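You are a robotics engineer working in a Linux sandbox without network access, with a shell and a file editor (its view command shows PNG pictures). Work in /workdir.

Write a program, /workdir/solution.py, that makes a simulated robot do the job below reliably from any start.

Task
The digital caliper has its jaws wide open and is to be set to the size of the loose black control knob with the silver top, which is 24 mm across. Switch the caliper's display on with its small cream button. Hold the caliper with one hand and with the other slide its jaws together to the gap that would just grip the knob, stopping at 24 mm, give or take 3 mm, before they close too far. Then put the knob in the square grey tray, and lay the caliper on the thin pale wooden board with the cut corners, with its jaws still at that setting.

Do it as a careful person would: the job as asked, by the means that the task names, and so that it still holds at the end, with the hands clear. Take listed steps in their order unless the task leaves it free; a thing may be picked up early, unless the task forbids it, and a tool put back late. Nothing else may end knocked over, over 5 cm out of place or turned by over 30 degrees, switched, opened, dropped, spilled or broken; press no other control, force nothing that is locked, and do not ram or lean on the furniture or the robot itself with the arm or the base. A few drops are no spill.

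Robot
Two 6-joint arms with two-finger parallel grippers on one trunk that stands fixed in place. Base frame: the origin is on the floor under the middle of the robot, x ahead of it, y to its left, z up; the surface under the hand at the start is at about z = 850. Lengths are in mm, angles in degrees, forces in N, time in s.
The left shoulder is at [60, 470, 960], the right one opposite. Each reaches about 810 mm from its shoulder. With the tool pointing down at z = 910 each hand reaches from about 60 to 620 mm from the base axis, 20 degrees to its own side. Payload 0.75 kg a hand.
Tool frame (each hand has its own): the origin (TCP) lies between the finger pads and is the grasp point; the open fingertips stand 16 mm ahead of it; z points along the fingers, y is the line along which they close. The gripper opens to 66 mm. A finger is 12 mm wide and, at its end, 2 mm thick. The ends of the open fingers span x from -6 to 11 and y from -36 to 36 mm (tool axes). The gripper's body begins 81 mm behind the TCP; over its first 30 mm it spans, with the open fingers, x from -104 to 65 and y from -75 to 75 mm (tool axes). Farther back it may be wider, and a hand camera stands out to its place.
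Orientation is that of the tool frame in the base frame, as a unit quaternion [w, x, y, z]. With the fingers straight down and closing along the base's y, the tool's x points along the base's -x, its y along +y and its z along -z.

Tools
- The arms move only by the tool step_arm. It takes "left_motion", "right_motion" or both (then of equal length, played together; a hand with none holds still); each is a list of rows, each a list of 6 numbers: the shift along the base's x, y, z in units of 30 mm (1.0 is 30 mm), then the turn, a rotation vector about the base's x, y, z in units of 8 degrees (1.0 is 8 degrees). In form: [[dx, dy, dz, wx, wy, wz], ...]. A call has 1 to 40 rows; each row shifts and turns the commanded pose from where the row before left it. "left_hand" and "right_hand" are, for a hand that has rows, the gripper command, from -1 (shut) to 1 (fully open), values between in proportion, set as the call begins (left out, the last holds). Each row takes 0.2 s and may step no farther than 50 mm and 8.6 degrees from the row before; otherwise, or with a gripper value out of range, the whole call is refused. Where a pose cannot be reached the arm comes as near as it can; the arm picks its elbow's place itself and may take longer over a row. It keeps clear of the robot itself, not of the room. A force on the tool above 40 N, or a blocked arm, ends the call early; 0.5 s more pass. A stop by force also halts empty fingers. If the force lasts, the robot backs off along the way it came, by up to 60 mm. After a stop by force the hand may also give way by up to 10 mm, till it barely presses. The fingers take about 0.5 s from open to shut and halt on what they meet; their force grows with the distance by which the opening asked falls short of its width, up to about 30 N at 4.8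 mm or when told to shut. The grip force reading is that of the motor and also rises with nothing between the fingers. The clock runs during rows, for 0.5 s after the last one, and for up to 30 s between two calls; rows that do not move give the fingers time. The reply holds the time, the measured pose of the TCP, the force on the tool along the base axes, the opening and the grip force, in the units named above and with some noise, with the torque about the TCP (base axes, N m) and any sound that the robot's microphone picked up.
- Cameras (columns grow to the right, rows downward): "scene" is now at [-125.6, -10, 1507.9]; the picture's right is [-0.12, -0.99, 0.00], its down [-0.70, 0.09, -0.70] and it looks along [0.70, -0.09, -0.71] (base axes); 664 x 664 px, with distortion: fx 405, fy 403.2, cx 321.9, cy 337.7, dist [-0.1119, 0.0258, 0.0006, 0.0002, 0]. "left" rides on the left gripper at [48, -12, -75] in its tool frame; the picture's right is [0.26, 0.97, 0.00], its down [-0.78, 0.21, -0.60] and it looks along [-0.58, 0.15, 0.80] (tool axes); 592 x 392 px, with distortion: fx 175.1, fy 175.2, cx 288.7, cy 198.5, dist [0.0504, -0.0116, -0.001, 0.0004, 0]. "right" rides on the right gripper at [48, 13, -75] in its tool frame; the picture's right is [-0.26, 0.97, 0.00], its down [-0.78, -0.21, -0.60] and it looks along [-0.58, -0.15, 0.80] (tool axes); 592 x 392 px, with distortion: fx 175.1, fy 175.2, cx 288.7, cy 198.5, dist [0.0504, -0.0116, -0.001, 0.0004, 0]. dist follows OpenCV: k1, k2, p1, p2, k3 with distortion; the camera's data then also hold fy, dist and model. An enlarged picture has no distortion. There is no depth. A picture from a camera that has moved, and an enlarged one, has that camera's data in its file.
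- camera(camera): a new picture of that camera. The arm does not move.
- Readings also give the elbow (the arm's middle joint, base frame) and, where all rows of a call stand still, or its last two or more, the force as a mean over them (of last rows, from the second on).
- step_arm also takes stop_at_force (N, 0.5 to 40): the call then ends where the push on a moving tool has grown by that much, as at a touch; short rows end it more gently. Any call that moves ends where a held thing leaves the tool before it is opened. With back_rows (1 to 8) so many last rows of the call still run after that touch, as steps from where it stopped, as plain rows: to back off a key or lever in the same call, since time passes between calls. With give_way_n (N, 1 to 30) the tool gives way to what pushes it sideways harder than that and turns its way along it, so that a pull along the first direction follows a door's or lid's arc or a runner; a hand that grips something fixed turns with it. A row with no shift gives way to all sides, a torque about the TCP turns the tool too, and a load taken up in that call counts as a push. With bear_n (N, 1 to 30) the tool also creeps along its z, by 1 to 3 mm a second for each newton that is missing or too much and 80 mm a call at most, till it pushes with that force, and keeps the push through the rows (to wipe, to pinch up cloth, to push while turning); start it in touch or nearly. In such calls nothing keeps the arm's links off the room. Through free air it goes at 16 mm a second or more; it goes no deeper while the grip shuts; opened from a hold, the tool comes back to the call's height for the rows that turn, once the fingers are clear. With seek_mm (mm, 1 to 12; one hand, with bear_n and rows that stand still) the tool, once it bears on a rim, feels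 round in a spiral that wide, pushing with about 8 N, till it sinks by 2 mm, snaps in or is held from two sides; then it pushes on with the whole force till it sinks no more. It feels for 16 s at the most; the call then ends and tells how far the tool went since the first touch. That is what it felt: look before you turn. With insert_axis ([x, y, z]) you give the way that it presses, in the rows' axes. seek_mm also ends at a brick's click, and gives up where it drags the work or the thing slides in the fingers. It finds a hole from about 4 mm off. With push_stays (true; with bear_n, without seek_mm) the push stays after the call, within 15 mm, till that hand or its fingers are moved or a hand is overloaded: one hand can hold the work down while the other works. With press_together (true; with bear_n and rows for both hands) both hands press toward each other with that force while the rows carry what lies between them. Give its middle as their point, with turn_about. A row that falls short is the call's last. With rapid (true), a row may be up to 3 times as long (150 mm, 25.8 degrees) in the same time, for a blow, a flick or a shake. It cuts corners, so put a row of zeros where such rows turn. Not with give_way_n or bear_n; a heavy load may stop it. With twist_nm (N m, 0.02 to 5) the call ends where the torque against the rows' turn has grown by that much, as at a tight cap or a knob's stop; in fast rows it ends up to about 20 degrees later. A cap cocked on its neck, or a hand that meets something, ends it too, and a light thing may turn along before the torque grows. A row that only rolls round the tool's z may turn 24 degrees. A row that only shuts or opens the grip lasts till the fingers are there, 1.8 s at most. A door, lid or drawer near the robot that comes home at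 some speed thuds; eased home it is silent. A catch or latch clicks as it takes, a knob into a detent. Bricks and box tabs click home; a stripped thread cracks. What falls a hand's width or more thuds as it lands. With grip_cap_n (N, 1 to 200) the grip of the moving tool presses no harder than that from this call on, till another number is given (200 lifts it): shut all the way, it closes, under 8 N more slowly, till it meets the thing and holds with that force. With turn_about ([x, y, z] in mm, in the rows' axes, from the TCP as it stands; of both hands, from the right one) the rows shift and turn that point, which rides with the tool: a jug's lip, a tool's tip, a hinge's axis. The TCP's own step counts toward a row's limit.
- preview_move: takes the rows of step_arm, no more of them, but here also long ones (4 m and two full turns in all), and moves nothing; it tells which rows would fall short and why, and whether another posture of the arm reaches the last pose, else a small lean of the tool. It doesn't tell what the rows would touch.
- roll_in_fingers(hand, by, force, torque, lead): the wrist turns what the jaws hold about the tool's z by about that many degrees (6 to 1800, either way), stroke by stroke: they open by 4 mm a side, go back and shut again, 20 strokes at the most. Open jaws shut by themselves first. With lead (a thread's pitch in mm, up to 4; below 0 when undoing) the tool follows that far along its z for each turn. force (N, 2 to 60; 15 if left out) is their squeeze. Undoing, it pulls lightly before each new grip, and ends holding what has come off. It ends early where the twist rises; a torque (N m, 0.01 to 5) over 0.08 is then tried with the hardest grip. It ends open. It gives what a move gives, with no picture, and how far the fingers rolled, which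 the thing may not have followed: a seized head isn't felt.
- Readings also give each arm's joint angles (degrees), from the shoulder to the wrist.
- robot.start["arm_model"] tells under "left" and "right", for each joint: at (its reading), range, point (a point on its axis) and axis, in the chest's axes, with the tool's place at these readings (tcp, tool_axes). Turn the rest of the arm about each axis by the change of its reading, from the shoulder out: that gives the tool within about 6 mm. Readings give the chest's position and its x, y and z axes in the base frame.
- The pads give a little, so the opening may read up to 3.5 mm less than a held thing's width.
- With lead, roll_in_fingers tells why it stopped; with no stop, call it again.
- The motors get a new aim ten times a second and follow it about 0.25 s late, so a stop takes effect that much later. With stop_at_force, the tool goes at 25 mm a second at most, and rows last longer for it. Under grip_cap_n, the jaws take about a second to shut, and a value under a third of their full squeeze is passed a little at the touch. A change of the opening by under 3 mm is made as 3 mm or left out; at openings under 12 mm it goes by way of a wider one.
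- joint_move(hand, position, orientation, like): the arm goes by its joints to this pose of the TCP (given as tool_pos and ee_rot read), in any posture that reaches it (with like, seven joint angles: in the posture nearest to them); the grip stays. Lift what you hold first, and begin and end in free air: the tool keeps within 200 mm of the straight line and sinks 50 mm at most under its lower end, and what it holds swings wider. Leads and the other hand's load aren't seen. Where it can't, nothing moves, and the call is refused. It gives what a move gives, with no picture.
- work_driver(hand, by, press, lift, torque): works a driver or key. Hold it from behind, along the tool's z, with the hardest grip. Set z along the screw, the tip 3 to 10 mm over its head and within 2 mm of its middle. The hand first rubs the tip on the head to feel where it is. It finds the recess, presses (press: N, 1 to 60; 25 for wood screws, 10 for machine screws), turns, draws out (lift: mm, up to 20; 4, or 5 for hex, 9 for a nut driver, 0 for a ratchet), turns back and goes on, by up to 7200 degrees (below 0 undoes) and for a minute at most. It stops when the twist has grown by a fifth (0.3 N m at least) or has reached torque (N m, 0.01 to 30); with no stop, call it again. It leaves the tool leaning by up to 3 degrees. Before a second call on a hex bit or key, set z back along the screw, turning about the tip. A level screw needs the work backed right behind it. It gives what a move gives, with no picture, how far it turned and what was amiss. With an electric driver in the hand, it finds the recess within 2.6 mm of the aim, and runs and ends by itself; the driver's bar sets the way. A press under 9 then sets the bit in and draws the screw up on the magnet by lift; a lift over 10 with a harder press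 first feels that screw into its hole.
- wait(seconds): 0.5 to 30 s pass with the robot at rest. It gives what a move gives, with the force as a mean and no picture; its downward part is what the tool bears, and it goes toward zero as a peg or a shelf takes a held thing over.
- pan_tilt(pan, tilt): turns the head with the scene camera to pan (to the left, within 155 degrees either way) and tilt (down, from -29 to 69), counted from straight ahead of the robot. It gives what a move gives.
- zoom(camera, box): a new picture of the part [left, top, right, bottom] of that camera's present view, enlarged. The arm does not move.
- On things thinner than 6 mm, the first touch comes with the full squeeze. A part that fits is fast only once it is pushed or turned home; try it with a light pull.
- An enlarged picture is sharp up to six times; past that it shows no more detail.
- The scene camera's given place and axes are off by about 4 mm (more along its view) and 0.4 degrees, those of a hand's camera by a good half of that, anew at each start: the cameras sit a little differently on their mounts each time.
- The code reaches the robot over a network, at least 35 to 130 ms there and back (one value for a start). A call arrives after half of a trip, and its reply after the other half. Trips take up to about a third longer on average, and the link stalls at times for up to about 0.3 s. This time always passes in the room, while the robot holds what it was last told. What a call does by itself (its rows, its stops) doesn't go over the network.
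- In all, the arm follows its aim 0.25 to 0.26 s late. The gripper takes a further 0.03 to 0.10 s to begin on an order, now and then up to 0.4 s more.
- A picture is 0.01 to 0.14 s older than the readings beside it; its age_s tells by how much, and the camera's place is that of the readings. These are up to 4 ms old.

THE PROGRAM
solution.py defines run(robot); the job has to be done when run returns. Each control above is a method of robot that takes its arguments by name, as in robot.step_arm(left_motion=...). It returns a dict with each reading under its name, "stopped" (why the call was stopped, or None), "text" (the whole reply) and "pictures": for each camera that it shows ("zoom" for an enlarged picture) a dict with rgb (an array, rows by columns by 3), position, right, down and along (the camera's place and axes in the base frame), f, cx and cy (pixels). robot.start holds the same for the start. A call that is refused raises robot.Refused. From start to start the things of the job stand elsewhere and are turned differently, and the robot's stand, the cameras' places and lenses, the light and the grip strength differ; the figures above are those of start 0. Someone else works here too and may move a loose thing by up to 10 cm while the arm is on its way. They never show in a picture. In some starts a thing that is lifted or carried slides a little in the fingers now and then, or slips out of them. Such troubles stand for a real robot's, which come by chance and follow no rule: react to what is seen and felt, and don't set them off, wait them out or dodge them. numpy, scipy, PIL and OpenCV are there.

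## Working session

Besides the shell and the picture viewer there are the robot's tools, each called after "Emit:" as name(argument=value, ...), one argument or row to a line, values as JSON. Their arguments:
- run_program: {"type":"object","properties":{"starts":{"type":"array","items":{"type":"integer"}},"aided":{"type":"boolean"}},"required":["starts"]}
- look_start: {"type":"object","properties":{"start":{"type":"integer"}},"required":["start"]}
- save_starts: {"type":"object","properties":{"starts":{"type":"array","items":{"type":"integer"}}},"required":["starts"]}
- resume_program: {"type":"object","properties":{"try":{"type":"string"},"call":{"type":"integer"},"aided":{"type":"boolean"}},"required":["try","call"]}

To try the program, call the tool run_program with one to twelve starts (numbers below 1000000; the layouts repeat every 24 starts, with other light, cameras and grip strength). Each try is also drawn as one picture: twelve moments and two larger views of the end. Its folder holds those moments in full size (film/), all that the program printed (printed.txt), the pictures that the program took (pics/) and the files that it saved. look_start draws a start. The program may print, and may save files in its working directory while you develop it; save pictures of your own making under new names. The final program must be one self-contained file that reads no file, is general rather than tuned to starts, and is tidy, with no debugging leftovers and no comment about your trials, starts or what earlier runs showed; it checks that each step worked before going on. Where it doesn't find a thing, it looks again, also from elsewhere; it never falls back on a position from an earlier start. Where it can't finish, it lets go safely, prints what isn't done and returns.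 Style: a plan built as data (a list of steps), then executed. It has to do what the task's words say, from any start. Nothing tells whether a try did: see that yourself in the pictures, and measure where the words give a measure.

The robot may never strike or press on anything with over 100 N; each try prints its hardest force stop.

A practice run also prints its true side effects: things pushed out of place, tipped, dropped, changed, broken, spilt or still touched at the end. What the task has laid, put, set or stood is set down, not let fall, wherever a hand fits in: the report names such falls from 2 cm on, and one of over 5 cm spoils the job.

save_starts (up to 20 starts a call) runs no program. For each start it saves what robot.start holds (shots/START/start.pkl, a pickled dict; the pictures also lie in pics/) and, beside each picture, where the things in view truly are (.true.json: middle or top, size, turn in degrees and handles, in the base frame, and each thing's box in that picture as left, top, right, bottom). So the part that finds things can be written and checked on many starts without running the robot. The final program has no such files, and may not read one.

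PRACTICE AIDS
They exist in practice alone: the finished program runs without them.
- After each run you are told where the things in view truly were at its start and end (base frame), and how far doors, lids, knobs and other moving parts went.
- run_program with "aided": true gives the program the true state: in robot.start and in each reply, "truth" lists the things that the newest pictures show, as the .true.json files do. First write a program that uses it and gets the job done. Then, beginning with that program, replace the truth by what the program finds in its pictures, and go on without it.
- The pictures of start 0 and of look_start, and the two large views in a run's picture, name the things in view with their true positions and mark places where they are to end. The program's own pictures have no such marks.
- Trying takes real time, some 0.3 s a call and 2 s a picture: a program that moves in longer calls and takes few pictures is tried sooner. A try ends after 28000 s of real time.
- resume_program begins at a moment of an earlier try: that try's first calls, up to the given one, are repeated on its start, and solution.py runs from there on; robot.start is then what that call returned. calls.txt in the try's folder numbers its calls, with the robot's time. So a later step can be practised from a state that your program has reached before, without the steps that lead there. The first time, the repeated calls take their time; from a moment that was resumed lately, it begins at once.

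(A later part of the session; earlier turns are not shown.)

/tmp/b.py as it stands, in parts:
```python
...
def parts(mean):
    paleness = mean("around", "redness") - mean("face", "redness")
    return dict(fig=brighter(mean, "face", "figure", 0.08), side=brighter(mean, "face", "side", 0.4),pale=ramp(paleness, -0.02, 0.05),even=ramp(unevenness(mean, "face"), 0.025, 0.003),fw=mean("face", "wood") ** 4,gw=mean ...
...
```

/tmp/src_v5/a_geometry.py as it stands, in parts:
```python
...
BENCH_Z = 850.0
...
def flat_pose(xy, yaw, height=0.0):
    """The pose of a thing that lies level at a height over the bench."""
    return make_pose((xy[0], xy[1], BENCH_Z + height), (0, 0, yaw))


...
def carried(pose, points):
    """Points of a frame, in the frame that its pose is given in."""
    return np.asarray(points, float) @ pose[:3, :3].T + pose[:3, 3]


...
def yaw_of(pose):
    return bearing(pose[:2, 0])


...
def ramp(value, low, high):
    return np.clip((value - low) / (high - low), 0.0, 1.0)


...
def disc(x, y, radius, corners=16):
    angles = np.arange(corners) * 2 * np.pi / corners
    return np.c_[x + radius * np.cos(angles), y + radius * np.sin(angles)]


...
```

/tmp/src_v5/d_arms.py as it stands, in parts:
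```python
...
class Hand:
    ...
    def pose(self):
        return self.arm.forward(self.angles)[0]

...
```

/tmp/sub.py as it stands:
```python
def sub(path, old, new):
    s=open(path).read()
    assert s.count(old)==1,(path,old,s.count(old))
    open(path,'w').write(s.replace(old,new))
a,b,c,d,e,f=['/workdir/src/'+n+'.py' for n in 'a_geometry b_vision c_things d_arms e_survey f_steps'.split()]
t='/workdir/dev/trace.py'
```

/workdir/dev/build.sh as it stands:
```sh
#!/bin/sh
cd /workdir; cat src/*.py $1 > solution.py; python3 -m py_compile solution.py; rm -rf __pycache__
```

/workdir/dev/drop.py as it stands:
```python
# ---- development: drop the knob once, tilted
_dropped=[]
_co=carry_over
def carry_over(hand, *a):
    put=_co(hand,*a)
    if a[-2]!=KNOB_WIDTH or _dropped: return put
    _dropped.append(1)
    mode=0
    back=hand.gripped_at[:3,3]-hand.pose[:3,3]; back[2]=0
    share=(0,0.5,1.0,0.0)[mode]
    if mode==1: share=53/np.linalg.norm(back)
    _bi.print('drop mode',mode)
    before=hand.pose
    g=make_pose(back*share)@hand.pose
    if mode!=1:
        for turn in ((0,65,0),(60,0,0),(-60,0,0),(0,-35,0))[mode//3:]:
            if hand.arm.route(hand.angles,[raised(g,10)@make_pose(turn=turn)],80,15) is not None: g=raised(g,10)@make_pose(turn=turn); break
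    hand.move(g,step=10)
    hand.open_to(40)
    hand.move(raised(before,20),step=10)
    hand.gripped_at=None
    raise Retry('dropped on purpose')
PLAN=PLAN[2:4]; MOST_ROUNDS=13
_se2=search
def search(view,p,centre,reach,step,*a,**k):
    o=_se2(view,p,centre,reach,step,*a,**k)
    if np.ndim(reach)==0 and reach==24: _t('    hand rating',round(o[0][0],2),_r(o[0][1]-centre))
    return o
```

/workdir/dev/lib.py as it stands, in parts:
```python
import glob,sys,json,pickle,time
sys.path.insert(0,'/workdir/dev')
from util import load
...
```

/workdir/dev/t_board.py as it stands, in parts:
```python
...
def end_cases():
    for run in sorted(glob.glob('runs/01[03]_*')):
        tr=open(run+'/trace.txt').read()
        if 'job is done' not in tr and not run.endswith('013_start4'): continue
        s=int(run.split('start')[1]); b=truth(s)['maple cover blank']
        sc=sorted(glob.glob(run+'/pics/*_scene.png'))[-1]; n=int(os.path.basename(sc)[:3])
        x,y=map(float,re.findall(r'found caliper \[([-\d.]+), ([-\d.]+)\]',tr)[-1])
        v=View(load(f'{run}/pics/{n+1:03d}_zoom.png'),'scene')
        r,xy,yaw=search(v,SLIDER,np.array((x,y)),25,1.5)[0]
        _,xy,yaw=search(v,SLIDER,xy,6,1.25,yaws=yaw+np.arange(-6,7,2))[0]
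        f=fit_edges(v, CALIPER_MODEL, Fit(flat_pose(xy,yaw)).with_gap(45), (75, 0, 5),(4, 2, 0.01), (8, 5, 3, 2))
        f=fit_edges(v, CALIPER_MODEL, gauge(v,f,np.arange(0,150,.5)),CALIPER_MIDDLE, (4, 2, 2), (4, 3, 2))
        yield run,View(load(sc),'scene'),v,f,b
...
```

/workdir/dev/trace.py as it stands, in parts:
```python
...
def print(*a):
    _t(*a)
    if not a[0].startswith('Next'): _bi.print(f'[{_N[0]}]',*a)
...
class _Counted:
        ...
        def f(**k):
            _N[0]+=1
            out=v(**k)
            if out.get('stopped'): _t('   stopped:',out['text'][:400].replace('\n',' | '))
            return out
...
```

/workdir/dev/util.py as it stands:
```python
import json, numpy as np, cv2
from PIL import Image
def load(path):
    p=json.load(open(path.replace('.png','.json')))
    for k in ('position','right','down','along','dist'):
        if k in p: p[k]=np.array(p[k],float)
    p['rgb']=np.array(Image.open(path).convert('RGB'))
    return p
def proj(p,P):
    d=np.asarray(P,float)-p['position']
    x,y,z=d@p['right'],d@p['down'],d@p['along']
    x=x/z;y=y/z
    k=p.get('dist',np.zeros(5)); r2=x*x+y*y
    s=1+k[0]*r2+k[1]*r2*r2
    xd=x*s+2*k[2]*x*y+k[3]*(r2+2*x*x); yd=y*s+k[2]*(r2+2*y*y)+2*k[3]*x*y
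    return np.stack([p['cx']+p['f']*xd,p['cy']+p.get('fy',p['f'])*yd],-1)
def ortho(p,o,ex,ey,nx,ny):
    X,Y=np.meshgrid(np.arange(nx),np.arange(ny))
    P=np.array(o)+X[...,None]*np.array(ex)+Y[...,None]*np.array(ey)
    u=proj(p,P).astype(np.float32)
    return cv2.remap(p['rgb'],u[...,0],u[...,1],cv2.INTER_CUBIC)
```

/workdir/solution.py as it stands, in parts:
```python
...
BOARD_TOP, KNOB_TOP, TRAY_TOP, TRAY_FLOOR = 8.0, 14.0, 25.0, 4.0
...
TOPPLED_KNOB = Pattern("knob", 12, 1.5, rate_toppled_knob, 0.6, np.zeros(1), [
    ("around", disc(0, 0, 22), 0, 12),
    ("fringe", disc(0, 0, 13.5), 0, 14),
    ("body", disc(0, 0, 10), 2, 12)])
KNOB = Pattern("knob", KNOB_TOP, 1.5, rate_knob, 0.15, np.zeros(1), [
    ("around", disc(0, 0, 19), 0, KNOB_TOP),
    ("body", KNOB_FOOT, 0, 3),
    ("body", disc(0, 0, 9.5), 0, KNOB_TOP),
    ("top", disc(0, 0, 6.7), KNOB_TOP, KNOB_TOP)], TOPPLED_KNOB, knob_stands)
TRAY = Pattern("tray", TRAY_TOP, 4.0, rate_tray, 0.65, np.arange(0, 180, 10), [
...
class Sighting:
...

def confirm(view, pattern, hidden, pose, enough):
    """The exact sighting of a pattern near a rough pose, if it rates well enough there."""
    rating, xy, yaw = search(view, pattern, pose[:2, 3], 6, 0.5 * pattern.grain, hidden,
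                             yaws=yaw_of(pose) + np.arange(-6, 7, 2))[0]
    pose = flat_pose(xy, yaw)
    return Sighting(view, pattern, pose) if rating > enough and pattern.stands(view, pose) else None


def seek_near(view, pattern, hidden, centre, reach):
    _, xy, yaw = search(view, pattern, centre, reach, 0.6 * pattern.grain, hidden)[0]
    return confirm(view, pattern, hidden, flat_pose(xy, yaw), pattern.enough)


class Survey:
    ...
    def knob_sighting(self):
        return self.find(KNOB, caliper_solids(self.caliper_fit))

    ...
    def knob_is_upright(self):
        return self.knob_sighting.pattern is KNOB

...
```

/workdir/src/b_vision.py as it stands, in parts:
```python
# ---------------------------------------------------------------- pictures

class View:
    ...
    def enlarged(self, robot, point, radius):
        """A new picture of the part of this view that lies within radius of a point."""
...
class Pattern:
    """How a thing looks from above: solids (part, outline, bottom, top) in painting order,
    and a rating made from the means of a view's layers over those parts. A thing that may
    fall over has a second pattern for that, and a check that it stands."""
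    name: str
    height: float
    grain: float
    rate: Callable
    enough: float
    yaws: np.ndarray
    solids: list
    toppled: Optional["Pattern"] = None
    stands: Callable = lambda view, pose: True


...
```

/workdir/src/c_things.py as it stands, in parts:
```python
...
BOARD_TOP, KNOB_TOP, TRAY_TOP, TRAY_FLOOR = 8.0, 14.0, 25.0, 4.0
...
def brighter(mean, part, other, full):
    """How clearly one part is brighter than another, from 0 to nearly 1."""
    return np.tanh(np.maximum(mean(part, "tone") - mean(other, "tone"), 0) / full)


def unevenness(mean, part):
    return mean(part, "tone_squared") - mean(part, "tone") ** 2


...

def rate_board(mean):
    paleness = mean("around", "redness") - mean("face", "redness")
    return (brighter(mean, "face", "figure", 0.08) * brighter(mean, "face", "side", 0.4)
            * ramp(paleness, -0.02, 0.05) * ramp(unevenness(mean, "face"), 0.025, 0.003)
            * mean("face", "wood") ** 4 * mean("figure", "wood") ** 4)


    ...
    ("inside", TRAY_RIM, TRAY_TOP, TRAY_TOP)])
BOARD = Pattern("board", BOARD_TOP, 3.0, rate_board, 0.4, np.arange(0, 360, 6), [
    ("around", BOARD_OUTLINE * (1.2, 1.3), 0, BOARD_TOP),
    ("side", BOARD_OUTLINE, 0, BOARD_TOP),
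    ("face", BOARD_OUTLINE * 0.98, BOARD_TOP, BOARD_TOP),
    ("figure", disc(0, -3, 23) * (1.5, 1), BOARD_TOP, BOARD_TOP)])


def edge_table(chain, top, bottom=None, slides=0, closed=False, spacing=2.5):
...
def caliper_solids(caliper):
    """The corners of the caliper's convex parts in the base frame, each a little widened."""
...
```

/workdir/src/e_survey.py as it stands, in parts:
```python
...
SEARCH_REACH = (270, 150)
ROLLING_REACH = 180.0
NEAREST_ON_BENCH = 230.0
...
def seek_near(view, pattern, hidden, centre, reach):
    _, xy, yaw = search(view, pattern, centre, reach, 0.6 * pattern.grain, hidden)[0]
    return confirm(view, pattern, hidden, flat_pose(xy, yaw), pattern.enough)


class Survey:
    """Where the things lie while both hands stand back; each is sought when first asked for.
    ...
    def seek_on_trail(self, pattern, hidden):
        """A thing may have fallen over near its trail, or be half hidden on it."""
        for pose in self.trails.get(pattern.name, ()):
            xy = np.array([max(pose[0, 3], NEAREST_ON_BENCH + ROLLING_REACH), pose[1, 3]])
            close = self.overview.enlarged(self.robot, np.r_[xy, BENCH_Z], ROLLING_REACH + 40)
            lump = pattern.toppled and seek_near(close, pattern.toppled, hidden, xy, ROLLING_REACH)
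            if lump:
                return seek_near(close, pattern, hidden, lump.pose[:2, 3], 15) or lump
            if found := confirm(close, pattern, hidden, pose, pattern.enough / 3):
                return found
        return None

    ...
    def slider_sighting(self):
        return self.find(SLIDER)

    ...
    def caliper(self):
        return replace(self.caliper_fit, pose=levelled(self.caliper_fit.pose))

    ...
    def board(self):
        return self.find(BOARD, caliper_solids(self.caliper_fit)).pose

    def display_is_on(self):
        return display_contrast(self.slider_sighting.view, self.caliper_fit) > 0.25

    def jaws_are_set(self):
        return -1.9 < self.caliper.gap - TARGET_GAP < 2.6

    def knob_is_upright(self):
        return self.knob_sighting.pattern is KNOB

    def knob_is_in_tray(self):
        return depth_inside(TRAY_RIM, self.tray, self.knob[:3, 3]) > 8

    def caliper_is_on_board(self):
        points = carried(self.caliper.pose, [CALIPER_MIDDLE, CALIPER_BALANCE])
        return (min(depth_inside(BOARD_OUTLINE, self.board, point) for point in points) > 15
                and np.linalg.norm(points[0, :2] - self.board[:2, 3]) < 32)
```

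```bash
cd /workdir; ls runs | sed 's/_start.*//' | sort | uniq -c | tr '\n' ' '; cat > /tmp/b2.py <<'E'
import sys; sys.path.insert(0,'/workdir/dev')
from lib import *
def rate_rim(mean):
    paleness = mean("around", "redness") - mean("face", "redness")
    return (brighter(mean, "face", "side", 0.4) * ramp(paleness, -0.02, 0.05)
            * ramp(unevenness(mean, "face"), 0.025, 0.003) * mean("face", "wood") ** 4)
RIM=replace(BOARD,rate=rate_rim)
class Fake:
    def __init__(s,files): s.files=list(files)
    def camera(s,camera): return {'pictures':{'scene':load(s.files.pop(0))}}
    def zoom(s,camera,box): return {'pictures':{'zoom':load(s.files.pop(0))}}
for run in sorted(glob.glob('runs/028_*')+glob.glob('runs/022_*'))[int(sys.argv[1])::2]:
    fs=sorted(glob.glob(run+'/pics/*.png'),key=lambda f:int(os.path.basename(f).split('_')[0]))
    fs=[f for f in fs if not os.path.basename(f).startswith('000')]
    sc=[i for i,f in enumerate(fs) if f.endswith('scene.png')]
    line=run[5:]
    for name,i in (('first',sc[0]),('last',sc[-1])):
        try:
            sv=Survey(Fake(fs[i:]),[],{})
            hid=caliper_solids(sv.caliper_fit); v=sv.slider_sighting.view
        except Exception as e:
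            line+=f' {name}: {e}'; continue
        c=carried(sv.caliper.pose,(93,-9,0))[:2]
        r,xy,yaw=search(v,RIM,c,30,1.5,hid,yaws=np.arange(0,360,3))[0]
        line+=f' | {name}: rim {r:.2f}'
        if name=='last':
            full=search(v,BOARD,xy,6,1.5,hid,yaws=yaw+np.arange(-6,7,2))[0][0]
            off=[]
            for dd in (15,25,40):
                off.append(max(search(v,RIM,xy+dd*np.array([np.cos(a),np.sin(a)]),6,1.5,hid,yaws=yaw+np.arange(-6,7,2))[0][0] for a in np.arange(8)*np.pi/4))
            line+=f' full {full:.2f} off15/25/40 {np.round(off,2)} d={np.linalg.norm(xy-c):.0f}'
    print(line,flush=True)
E
(python3 /tmp/b2.py 0 > /tmp/b2_0.txt & python3 /tmp/b2.py 1 > /tmp/b2_1.txt; wait); cat /tmp/b2_?.txt | sort
```

```text
      1 003       1 004       1 005      12 006       1 007       3 008       1 009       6 010       1 011       1 012       8 013       6 014       6 015       1 016       1 017       8 018       1 019       4 020       6 021      12 022       5 023       6 024       6 025       8 026       6 027      12 028 022_start1008 | first: rim 0.09 | last: rim 0.74 full 0.71 off15/25/40 [0.4  0.23 0.06] d=12
022_start1009 | first: rim 0.08 | last: rim 0.60 full 0.56 off15/25/40 [0.33 0.22 0.13] d=16
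022_start1010 | first: rim 0.09 | last: rim 0.73 full 0.72 off15/25/40 [0.42 0.1  0.04] d=5
022_start1011 | first: rim 0.08 | last: rim 0.73 full 0.54 off15/25/40 [0.42 0.28 0.19] d=4
022_start1012 | first: rim 0.09 | last: rim 0.67 full 0.63 off15/25/40 [0.35 0.1  0.08] d=9
022_start1013 | first: rim 0.08 | last: rim 0.63 full 0.61 off15/25/40 [0.32 0.16 0.13] d=3
022_start1014 | first: rim 0.06 | last: rim 0.61 full 0.60 off15/25/40 [0.33 0.1  0.06] d=11
022_start1015 | first: rim 0.09 | last: rim 0.61 full 0.60 off15/25/40 [0.25 0.11 0.13] d=3
022_start1016 | first: rim 0.09 | last: rim 0.64 full 0.59 off15/25/40 [0.36 0.2  0.13] d=2
022_start1017 | first: rim 0.09 | last: rim 0.53 full 0.52 off15/25/40 [0.25 0.1  0.09] d=6
022_start1018 | first: rim 0.08 | last: rim 0.55 full 0.53 off15/25/40 [0.28 0.15 0.1 ] d=10
022_start1019 | first: rim 0.09 | last: rim 0.67 full 0.65 off15/25/40 [0.37 0.14 0.06] d=0
028_start1020 | first: rim 0.09 | last: rim 0.64 full 0.36 off15/25/40 [0.31 0.15 0.13] d=12
028_start1021 | first: rim 0.09 | last: rim 0.56 full 0.53 off15/25/40 [0.3  0.15 0.08] d=2
028_start1022 | first: rim 0.10 | last: rim 0.62 full 0.63 off15/25/40 [0.45 0.25 0.12] d=9
028_start1023 | first: rim 0.12 | last: rim 0.61 full 0.58 off15/25/40 [0.38 0.18 0.16] d=9
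028_start1024 | first: rim 0.09 | last: rim 0.69 full 0.46 off15/25/40 [0.44 0.2  0.14] d=9
028_start1025 | first: rim 0.09 | last: rim 0.54 full 0.51 off15/25/40 [0.33 0.16 0.09] d=2
028_start1026 | first: rim 0.09 | last: rim 0.54 full 0.52 off15/25/40 [0.27 0.14 0.08] d=5
028_start1027 | first: rim 0.09 | last: rim 0.68 full 0.66 off15/25/40 [0.53 0.31 0.2 ] d=4
028_start1028 | first: rim 0.12 | last: rim 0.57 full 0.54 off15/25/40 [0.3  0.19 0.11] d=7
028_start1029 | first: rim 0.05 | last: rim 0.64 full 0.62 off15/25/40 [0.36 0.11 0.03] d=6
028_start1030 | first: rim 0.05 | last: rim 0.68 full 0.66 off15/25/40 [0.33 0.18 0.08] d=9
028_start1031 | first: rim 0.09 | last: rim 0.69 full 0.09 off15/25/40 [0.43 0.25 0.11] d=8
```

```bash
cd /workdir; cat > /tmp/e1.py <<'E'
exec(open('/tmp/sub.py').read())
sub(b,'''    and a rating made from the means of a view's layers over those parts. A thing that may
    fall over has a second pattern for that, and a check that it stands."""''',
'''    and a rating made from the means of a view's layers over those parts. A thing that may
    fall over or be covered has a changed pattern for that, and may have a check that it stands."""''')
sub(b,'''    toppled: Optional["Pattern"] = None''','''    changed: Optional["Pattern"] = None''')
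sub(c,'''def rate_board(mean):
    paleness = mean("around", "redness") - mean("face", "redness")
    return (brighter(mean, "face", "figure", 0.08) * brighter(mean, "face", "side", 0.4)
            * ramp(paleness, -0.02, 0.05) * ramp(unevenness(mean, "face"), 0.025, 0.003)
            * mean("face", "wood") ** 4 * mean("figure", "wood") ** 4)
''','''def rate_board_rim(mean):
    paleness = mean("around", "redness") - mean("face", "redness")
    return (brighter(mean, "face", "side", 0.4) * ramp(paleness, -0.02, 0.05)
            * ramp(unevenness(mean, "face"), 0.025, 0.003) * mean("face", "wood") ** 4)


def rate_board(mean):
    return (rate_board_rim(mean) * brighter(mean, "face", "figure", 0.08)
            * mean("figure", "wood") ** 4)
''')
sub(c,'''BOARD = Pattern("board", BOARD_TOP, 3.0, rate_board, 0.4, np.arange(0, 360, 6), [''',
'''COVERED_BOARD = Pattern("board", BOARD_TOP, 3.0, rate_board_rim, 0.4, np.arange(0, 360, 6), [''')
sub(c,'''    ("figure", disc(0, -3, 23) * (1.5, 1), BOARD_TOP, BOARD_TOP)])
''','''    ("figure", disc(0, -3, 23) * (1.5, 1), BOARD_TOP, BOARD_TOP)])
BOARD = replace(COVERED_BOARD, rate=rate_board, changed=COVERED_BOARD)
''')
sub(e,'''        """A thing may have fallen over near its trail, or be half hidden on it."""''',
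'''        """A thing may have changed its look near its trail, or be half hidden on it."""''')
sub(e,'''            xy = np.array([max(pose[0, 3], NEAREST_ON_BENCH + ROLLING_REACH), pose[1, 3]])
            close = self.overview.enlarged(self.robot, np.r_[xy, BENCH_Z], ROLLING_REACH + 40)
            lump = pattern.toppled and seek_near(close, pattern.toppled, hidden, xy, ROLLING_REACH)
            if lump:
                return seek_near(close, pattern, hidden, lump.pose[:2, 3], 15) or lump
''','''            xy = np.array([max(pose[0, 3], NEAREST_ON_BENCH + TRAIL_REACH), pose[1, 3]])
            close = self.overview.enlarged(self.robot, np.r_[xy, BENCH_Z], TRAIL_REACH + 40)
            changed = pattern.changed and seek_near(close, pattern.changed, hidden, xy, TRAIL_REACH)
            if changed:
                return seek_near(close, pattern, hidden, changed.pose[:2, 3], 15) or changed
''')
sub(e,'ROLLING_REACH = 180.0','TRAIL_REACH = 180.0')
E
python3 /tmp/e1.py; grep -n "ROLLING\|\.toppled" src/*.py dev/trace.py dev/drop.py
cat > /tmp/b3.py <<'E'
import sys; sys.path.insert(0,'/workdir/dev')
from lib import *
class Fake:
    def __init__(s,files): s.files=list(files)
    def camera(s,camera): return {'pictures':{'scene':load(s.files.pop(0))}}
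    def zoom(s,camera,box): return {'pictures':{'zoom':load(s.files.pop(0))}}
if sys.argv[1]=='0':
    d='runs/028_start1031/pics/'
    sv=Survey(Fake([d+f+'.png' for f in ['173_scene','174_zoom','175_zoom','176_zoom','177_zoom','178_zoom','180_zoom','181_zoom','182_zoom']]),[],{'board':[flat_pose((308.2,-339),-148)]})
    t=time.time(); print(sv.display_is_on(),sv.jaws_are_set(),sv.knob_is_upright(),sv.knob_is_in_tray(),sv.caliper_is_on_board(),sv.board[:3,3],yaw_of(sv.board),time.time()-t)
for run in sorted(glob.glob('runs/028_*')+glob.glob('runs/022_*'))[int(sys.argv[1])::2]:
    fs=sorted(glob.glob(run+'/pics/*.png'),key=lambda f:int(os.path.basename(f).split('_')[0]))
    fs=[f for f in fs if not os.path.basename(f).startswith('000')]
    sc=[i for i,f in enumerate(fs) if f.endswith('scene.png')]
    sv=Survey(Fake(fs[sc[-1]:]),[],{})
    hid=caliper_solids(sv.caliper_fit); c=carried(sv.caliper.pose,(93,-9,0))[:2]
    xy=np.array([max(c[0],410),c[1]])
    P=search(sv.overview,COVERED_BOARD,xy,180,1.8,hid,count=3)
    print(run[5:],[(round(r,2),int(np.linalg.norm(p-c))) for r,p,_ in P],flush=True)
E
(python3 /tmp/b3.py 0 > /tmp/b2_0.txt & python3 /tmp/b3.py 1 > /tmp/b2_1.txt; wait); cat /tmp/b2_?.txt | sort
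```

```text
022_start1008 [(0.56, 10), (0.45, 155), (0.28, 168)]
022_start1009 [(0.49, 18), (0.49, 214), (0.26, 139)]
022_start1010 [(0.51, 2), (0.48, 141), (0.42, 198)]
022_start1011 [(0.72, 4), (0.45, 174), (0.33, 100)]
022_start1012 [(0.48, 7), (0.44, 189), (0.21, 133)]
022_start1013 [(0.55, 147), (0.49, 1), (0.35, 184)]
022_start1014 [(0.49, 228), (0.46, 9), (0.43, 159)]
022_start1015 [(0.43, 158), (0.42, 1), (0.2, 114)]
022_start1016 [(0.45, 161), (0.45, 2), (0.32, 156)]
022_start1017 [(0.45, 167), (0.39, 4), (0.26, 193)]
022_start1018 [(0.58, 168), (0.45, 9), (0.38, 196)]
022_start1019 [(0.48, 152), (0.47, 226), (0.43, 1)]
028_start1020 [(0.49, 182), (0.43, 13), (0.31, 145)]
028_start1021 [(0.46, 190), (0.4, 69), (0.34, 165)]
028_start1022 [(0.58, 149), (0.51, 11), (0.29, 99)]
028_start1023 [(0.42, 9), (0.41, 193), (0.19, 108)]
028_start1024 [(0.61, 7), (0.42, 158), (0.32, 153)]
028_start1025 [(0.47, 192), (0.33, 73), (0.3, 157)]
028_start1026 [(0.53, 174), (0.38, 3), (0.35, 169)]
028_start1027 [(0.53, 2), (0.46, 150), (0.3, 175)]
028_start1028 [(0.42, 165), (0.36, 6), (0.29, 106)]
028_start1029 [(0.53, 172), (0.46, 4), (0.45, 153)]
028_start1030 [(0.5, 153), (0.48, 9), (0.35, 168)]
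028_start1031 [(0.51, 11), (0.45, 186), (0.25, 149)]
True True True True True [ 307.7 -340.5  850. ] -147.99999999999997 23.469074726104736
```

```bash
cd /workdir; cat > /tmp/e2.py <<'E'
exec(open('/tmp/sub.py').read())
sub(b,'''A thing that may
    fall over or be covered has a changed pattern for that, and may have a check that it stands."""''',
'''A thing that may
    be covered or fall over has a further pattern for that, and may have a check that it stands."""''')
sub(b,'''    changed: Optional["Pattern"] = None''','''    covered: Optional["Pattern"] = None
    toppled: Optional["Pattern"] = None''')
sub(c,'KNOB_TOP, KNOB_TOP)], TOPPLED_KNOB, knob_stands)','KNOB_TOP, KNOB_TOP)], toppled=TOPPLED_KNOB, stands=knob_stands)')
sub(c,'rate_board_rim, 0.4, np','rate_board_rim, 0.35, np')
sub(c,'rate=rate_board, changed=COVERED_BOARD)','rate=rate_board, enough=0.4, covered=COVERED_BOARD)')
sub(e,'''        """A thing may have changed its look near its trail, or be half hidden on it."""''',
'''        """A thing may have fallen over near its trail, or be half hidden on it."""
        half_hidden = pattern.covered or replace(pattern, enough=pattern.enough / 3)''')
sub(e,'''            xy = np.array([max(pose[0, 3], NEAREST_ON_BENCH + TRAIL_REACH), pose[1, 3]])
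            close = self.overview.enlarged(self.robot, np.r_[xy, BENCH_Z], TRAIL_REACH + 40)
            changed = pattern.changed and seek_near(close, pattern.changed, hidden, xy, TRAIL_REACH)
            if changed:
                return seek_near(close, pattern, hidden, changed.pose[:2, 3], 15) or changed
            if found := confirm(close, pattern, hidden, pose, pattern.enough / 3):
''','''            xy = np.array([max(pose[0, 3], NEAREST_ON_BENCH + ROLLING_REACH), pose[1, 3]])
            close = self.overview.enlarged(self.robot, np.r_[xy, BENCH_Z], ROLLING_REACH + 40)
            lump = pattern.toppled and seek_near(close, pattern.toppled, hidden, xy, ROLLING_REACH)
            if lump:
                return seek_near(close, pattern, hidden, lump.pose[:2, 3], 15) or lump
            if found := confirm(close, half_hidden, hidden, pose):
''')
sub(e,'TRAIL_REACH = 180.0','ROLLING_REACH = 180.0')
sub(e,'def confirm(view, pattern, hidden, pose, enough):','def confirm(view, pattern, hidden, pose):')
sub(e,'''    return Sighting(view, pattern, pose) if rating > enough and pattern.stands(view, pose) else None
''','''    if rating > pattern.enough and pattern.stands(view, pose):
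        return Sighting(view, pattern, pose)
    return None
''')
sub(e,'flat_pose(xy, yaw), pattern.enough)','flat_pose(xy, yaw))')
sub(e,'self.knob_sighting.pattern is KNOB','self.knob_sighting.pattern is not TOPPLED_KNOB')
E
python3 /tmp/e2.py; dev/build.sh; diff /tmp/solution_028.py solution.py; awk 'length>100{print FILENAME": "FNR}' solution.py; timeout 100 python3 /tmp/b3.py 0 | head -1
```

```text
167c167
<     fall over has a second pattern for that, and a check that it stands."""
---
>     be covered or fall over has a further pattern for that, and may have a check that it stands."""
174a175
>     covered: Optional["Pattern"] = None
379c380
< def rate_board(mean):
---
> def rate_board_rim(mean):
381,383c382,388
<     return (brighter(mean, "face", "figure", 0.08) * brighter(mean, "face", "side", 0.4)
<             * ramp(paleness, -0.02, 0.05) * ramp(unevenness(mean, "face"), 0.025, 0.003)
<             * mean("face", "wood") ** 4 * mean("figure", "wood") ** 4)
---
>     return (brighter(mean, "face", "side", 0.4) * ramp(paleness, -0.02, 0.05)
>             * ramp(unevenness(mean, "face"), 0.025, 0.003) * mean("face", "wood") ** 4)
> 
> 
> def rate_board(mean):
>     return (rate_board_rim(mean) * brighter(mean, "face", "figure", 0.08)
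>             * mean("figure", "wood") ** 4)
401c406
<     ("top", disc(0, 0, 6.7), KNOB_TOP, KNOB_TOP)], TOPPLED_KNOB, knob_stands)
---
>     ("top", disc(0, 0, 6.7), KNOB_TOP, KNOB_TOP)], toppled=TOPPLED_KNOB, stands=knob_stands)
406c411
< BOARD = Pattern("board", BOARD_TOP, 3.0, rate_board, 0.4, np.arange(0, 360, 6), [
---
> COVERED_BOARD = Pattern("board", BOARD_TOP, 3.0, rate_board_rim, 0.35, np.arange(0, 360, 6), [
410a416
> BOARD = replace(COVERED_BOARD, rate=rate_board, enough=0.4, covered=COVERED_BOARD)
794c800
< def confirm(view, pattern, hidden, pose, enough):
---
> def confirm(view, pattern, hidden, pose):
799c805,807
<     return Sighting(view, pattern, pose) if rating > enough and pattern.stands(view, pose) else None
---
>     if rating > pattern.enough and pattern.stands(view, pose):
>         return Sighting(view, pattern, pose)
>     return None
804c812
<     return confirm(view, pattern, hidden, flat_pose(xy, yaw), pattern.enough)
---
>     return confirm(view, pattern, hidden, flat_pose(xy, yaw))
826a835
>         half_hidden = pattern.covered or replace(pattern, enough=pattern.enough / 3)
833c842
<             if found := confirm(close, pattern, hidden, pose, pattern.enough / 3):
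---
>             if found := confirm(close, half_hidden, hidden, pose):
897c906
<         return self.knob_sighting.pattern is KNOB
---
>         return self.knob_sighting.pattern is not TOPPLED_KNOB
True True True True True [ 308.2 -340.5  850. ] -148.0 18.9036922454834Traceback (most recent call last):
  File "/tmp/b3.py", line 19, in <module>
    print(run[5:],[(round(r,2),int(np.linalg.norm(p-c))) for r,p,_ in P],flush=True)
    ~~~~~^^^^^^^^^^^^^^^^^^^^^^^^^^^^^^^^^^^^^^^^^^^^^^^^^^^^^^^^^^^^^^^^^^^^^^^^^^^
BrokenPipeError: [Errno 32] Broken pipe
Exception ignored on flushing sys.stdout:
BrokenPipeError: [Errno 32] Broken pipe
```

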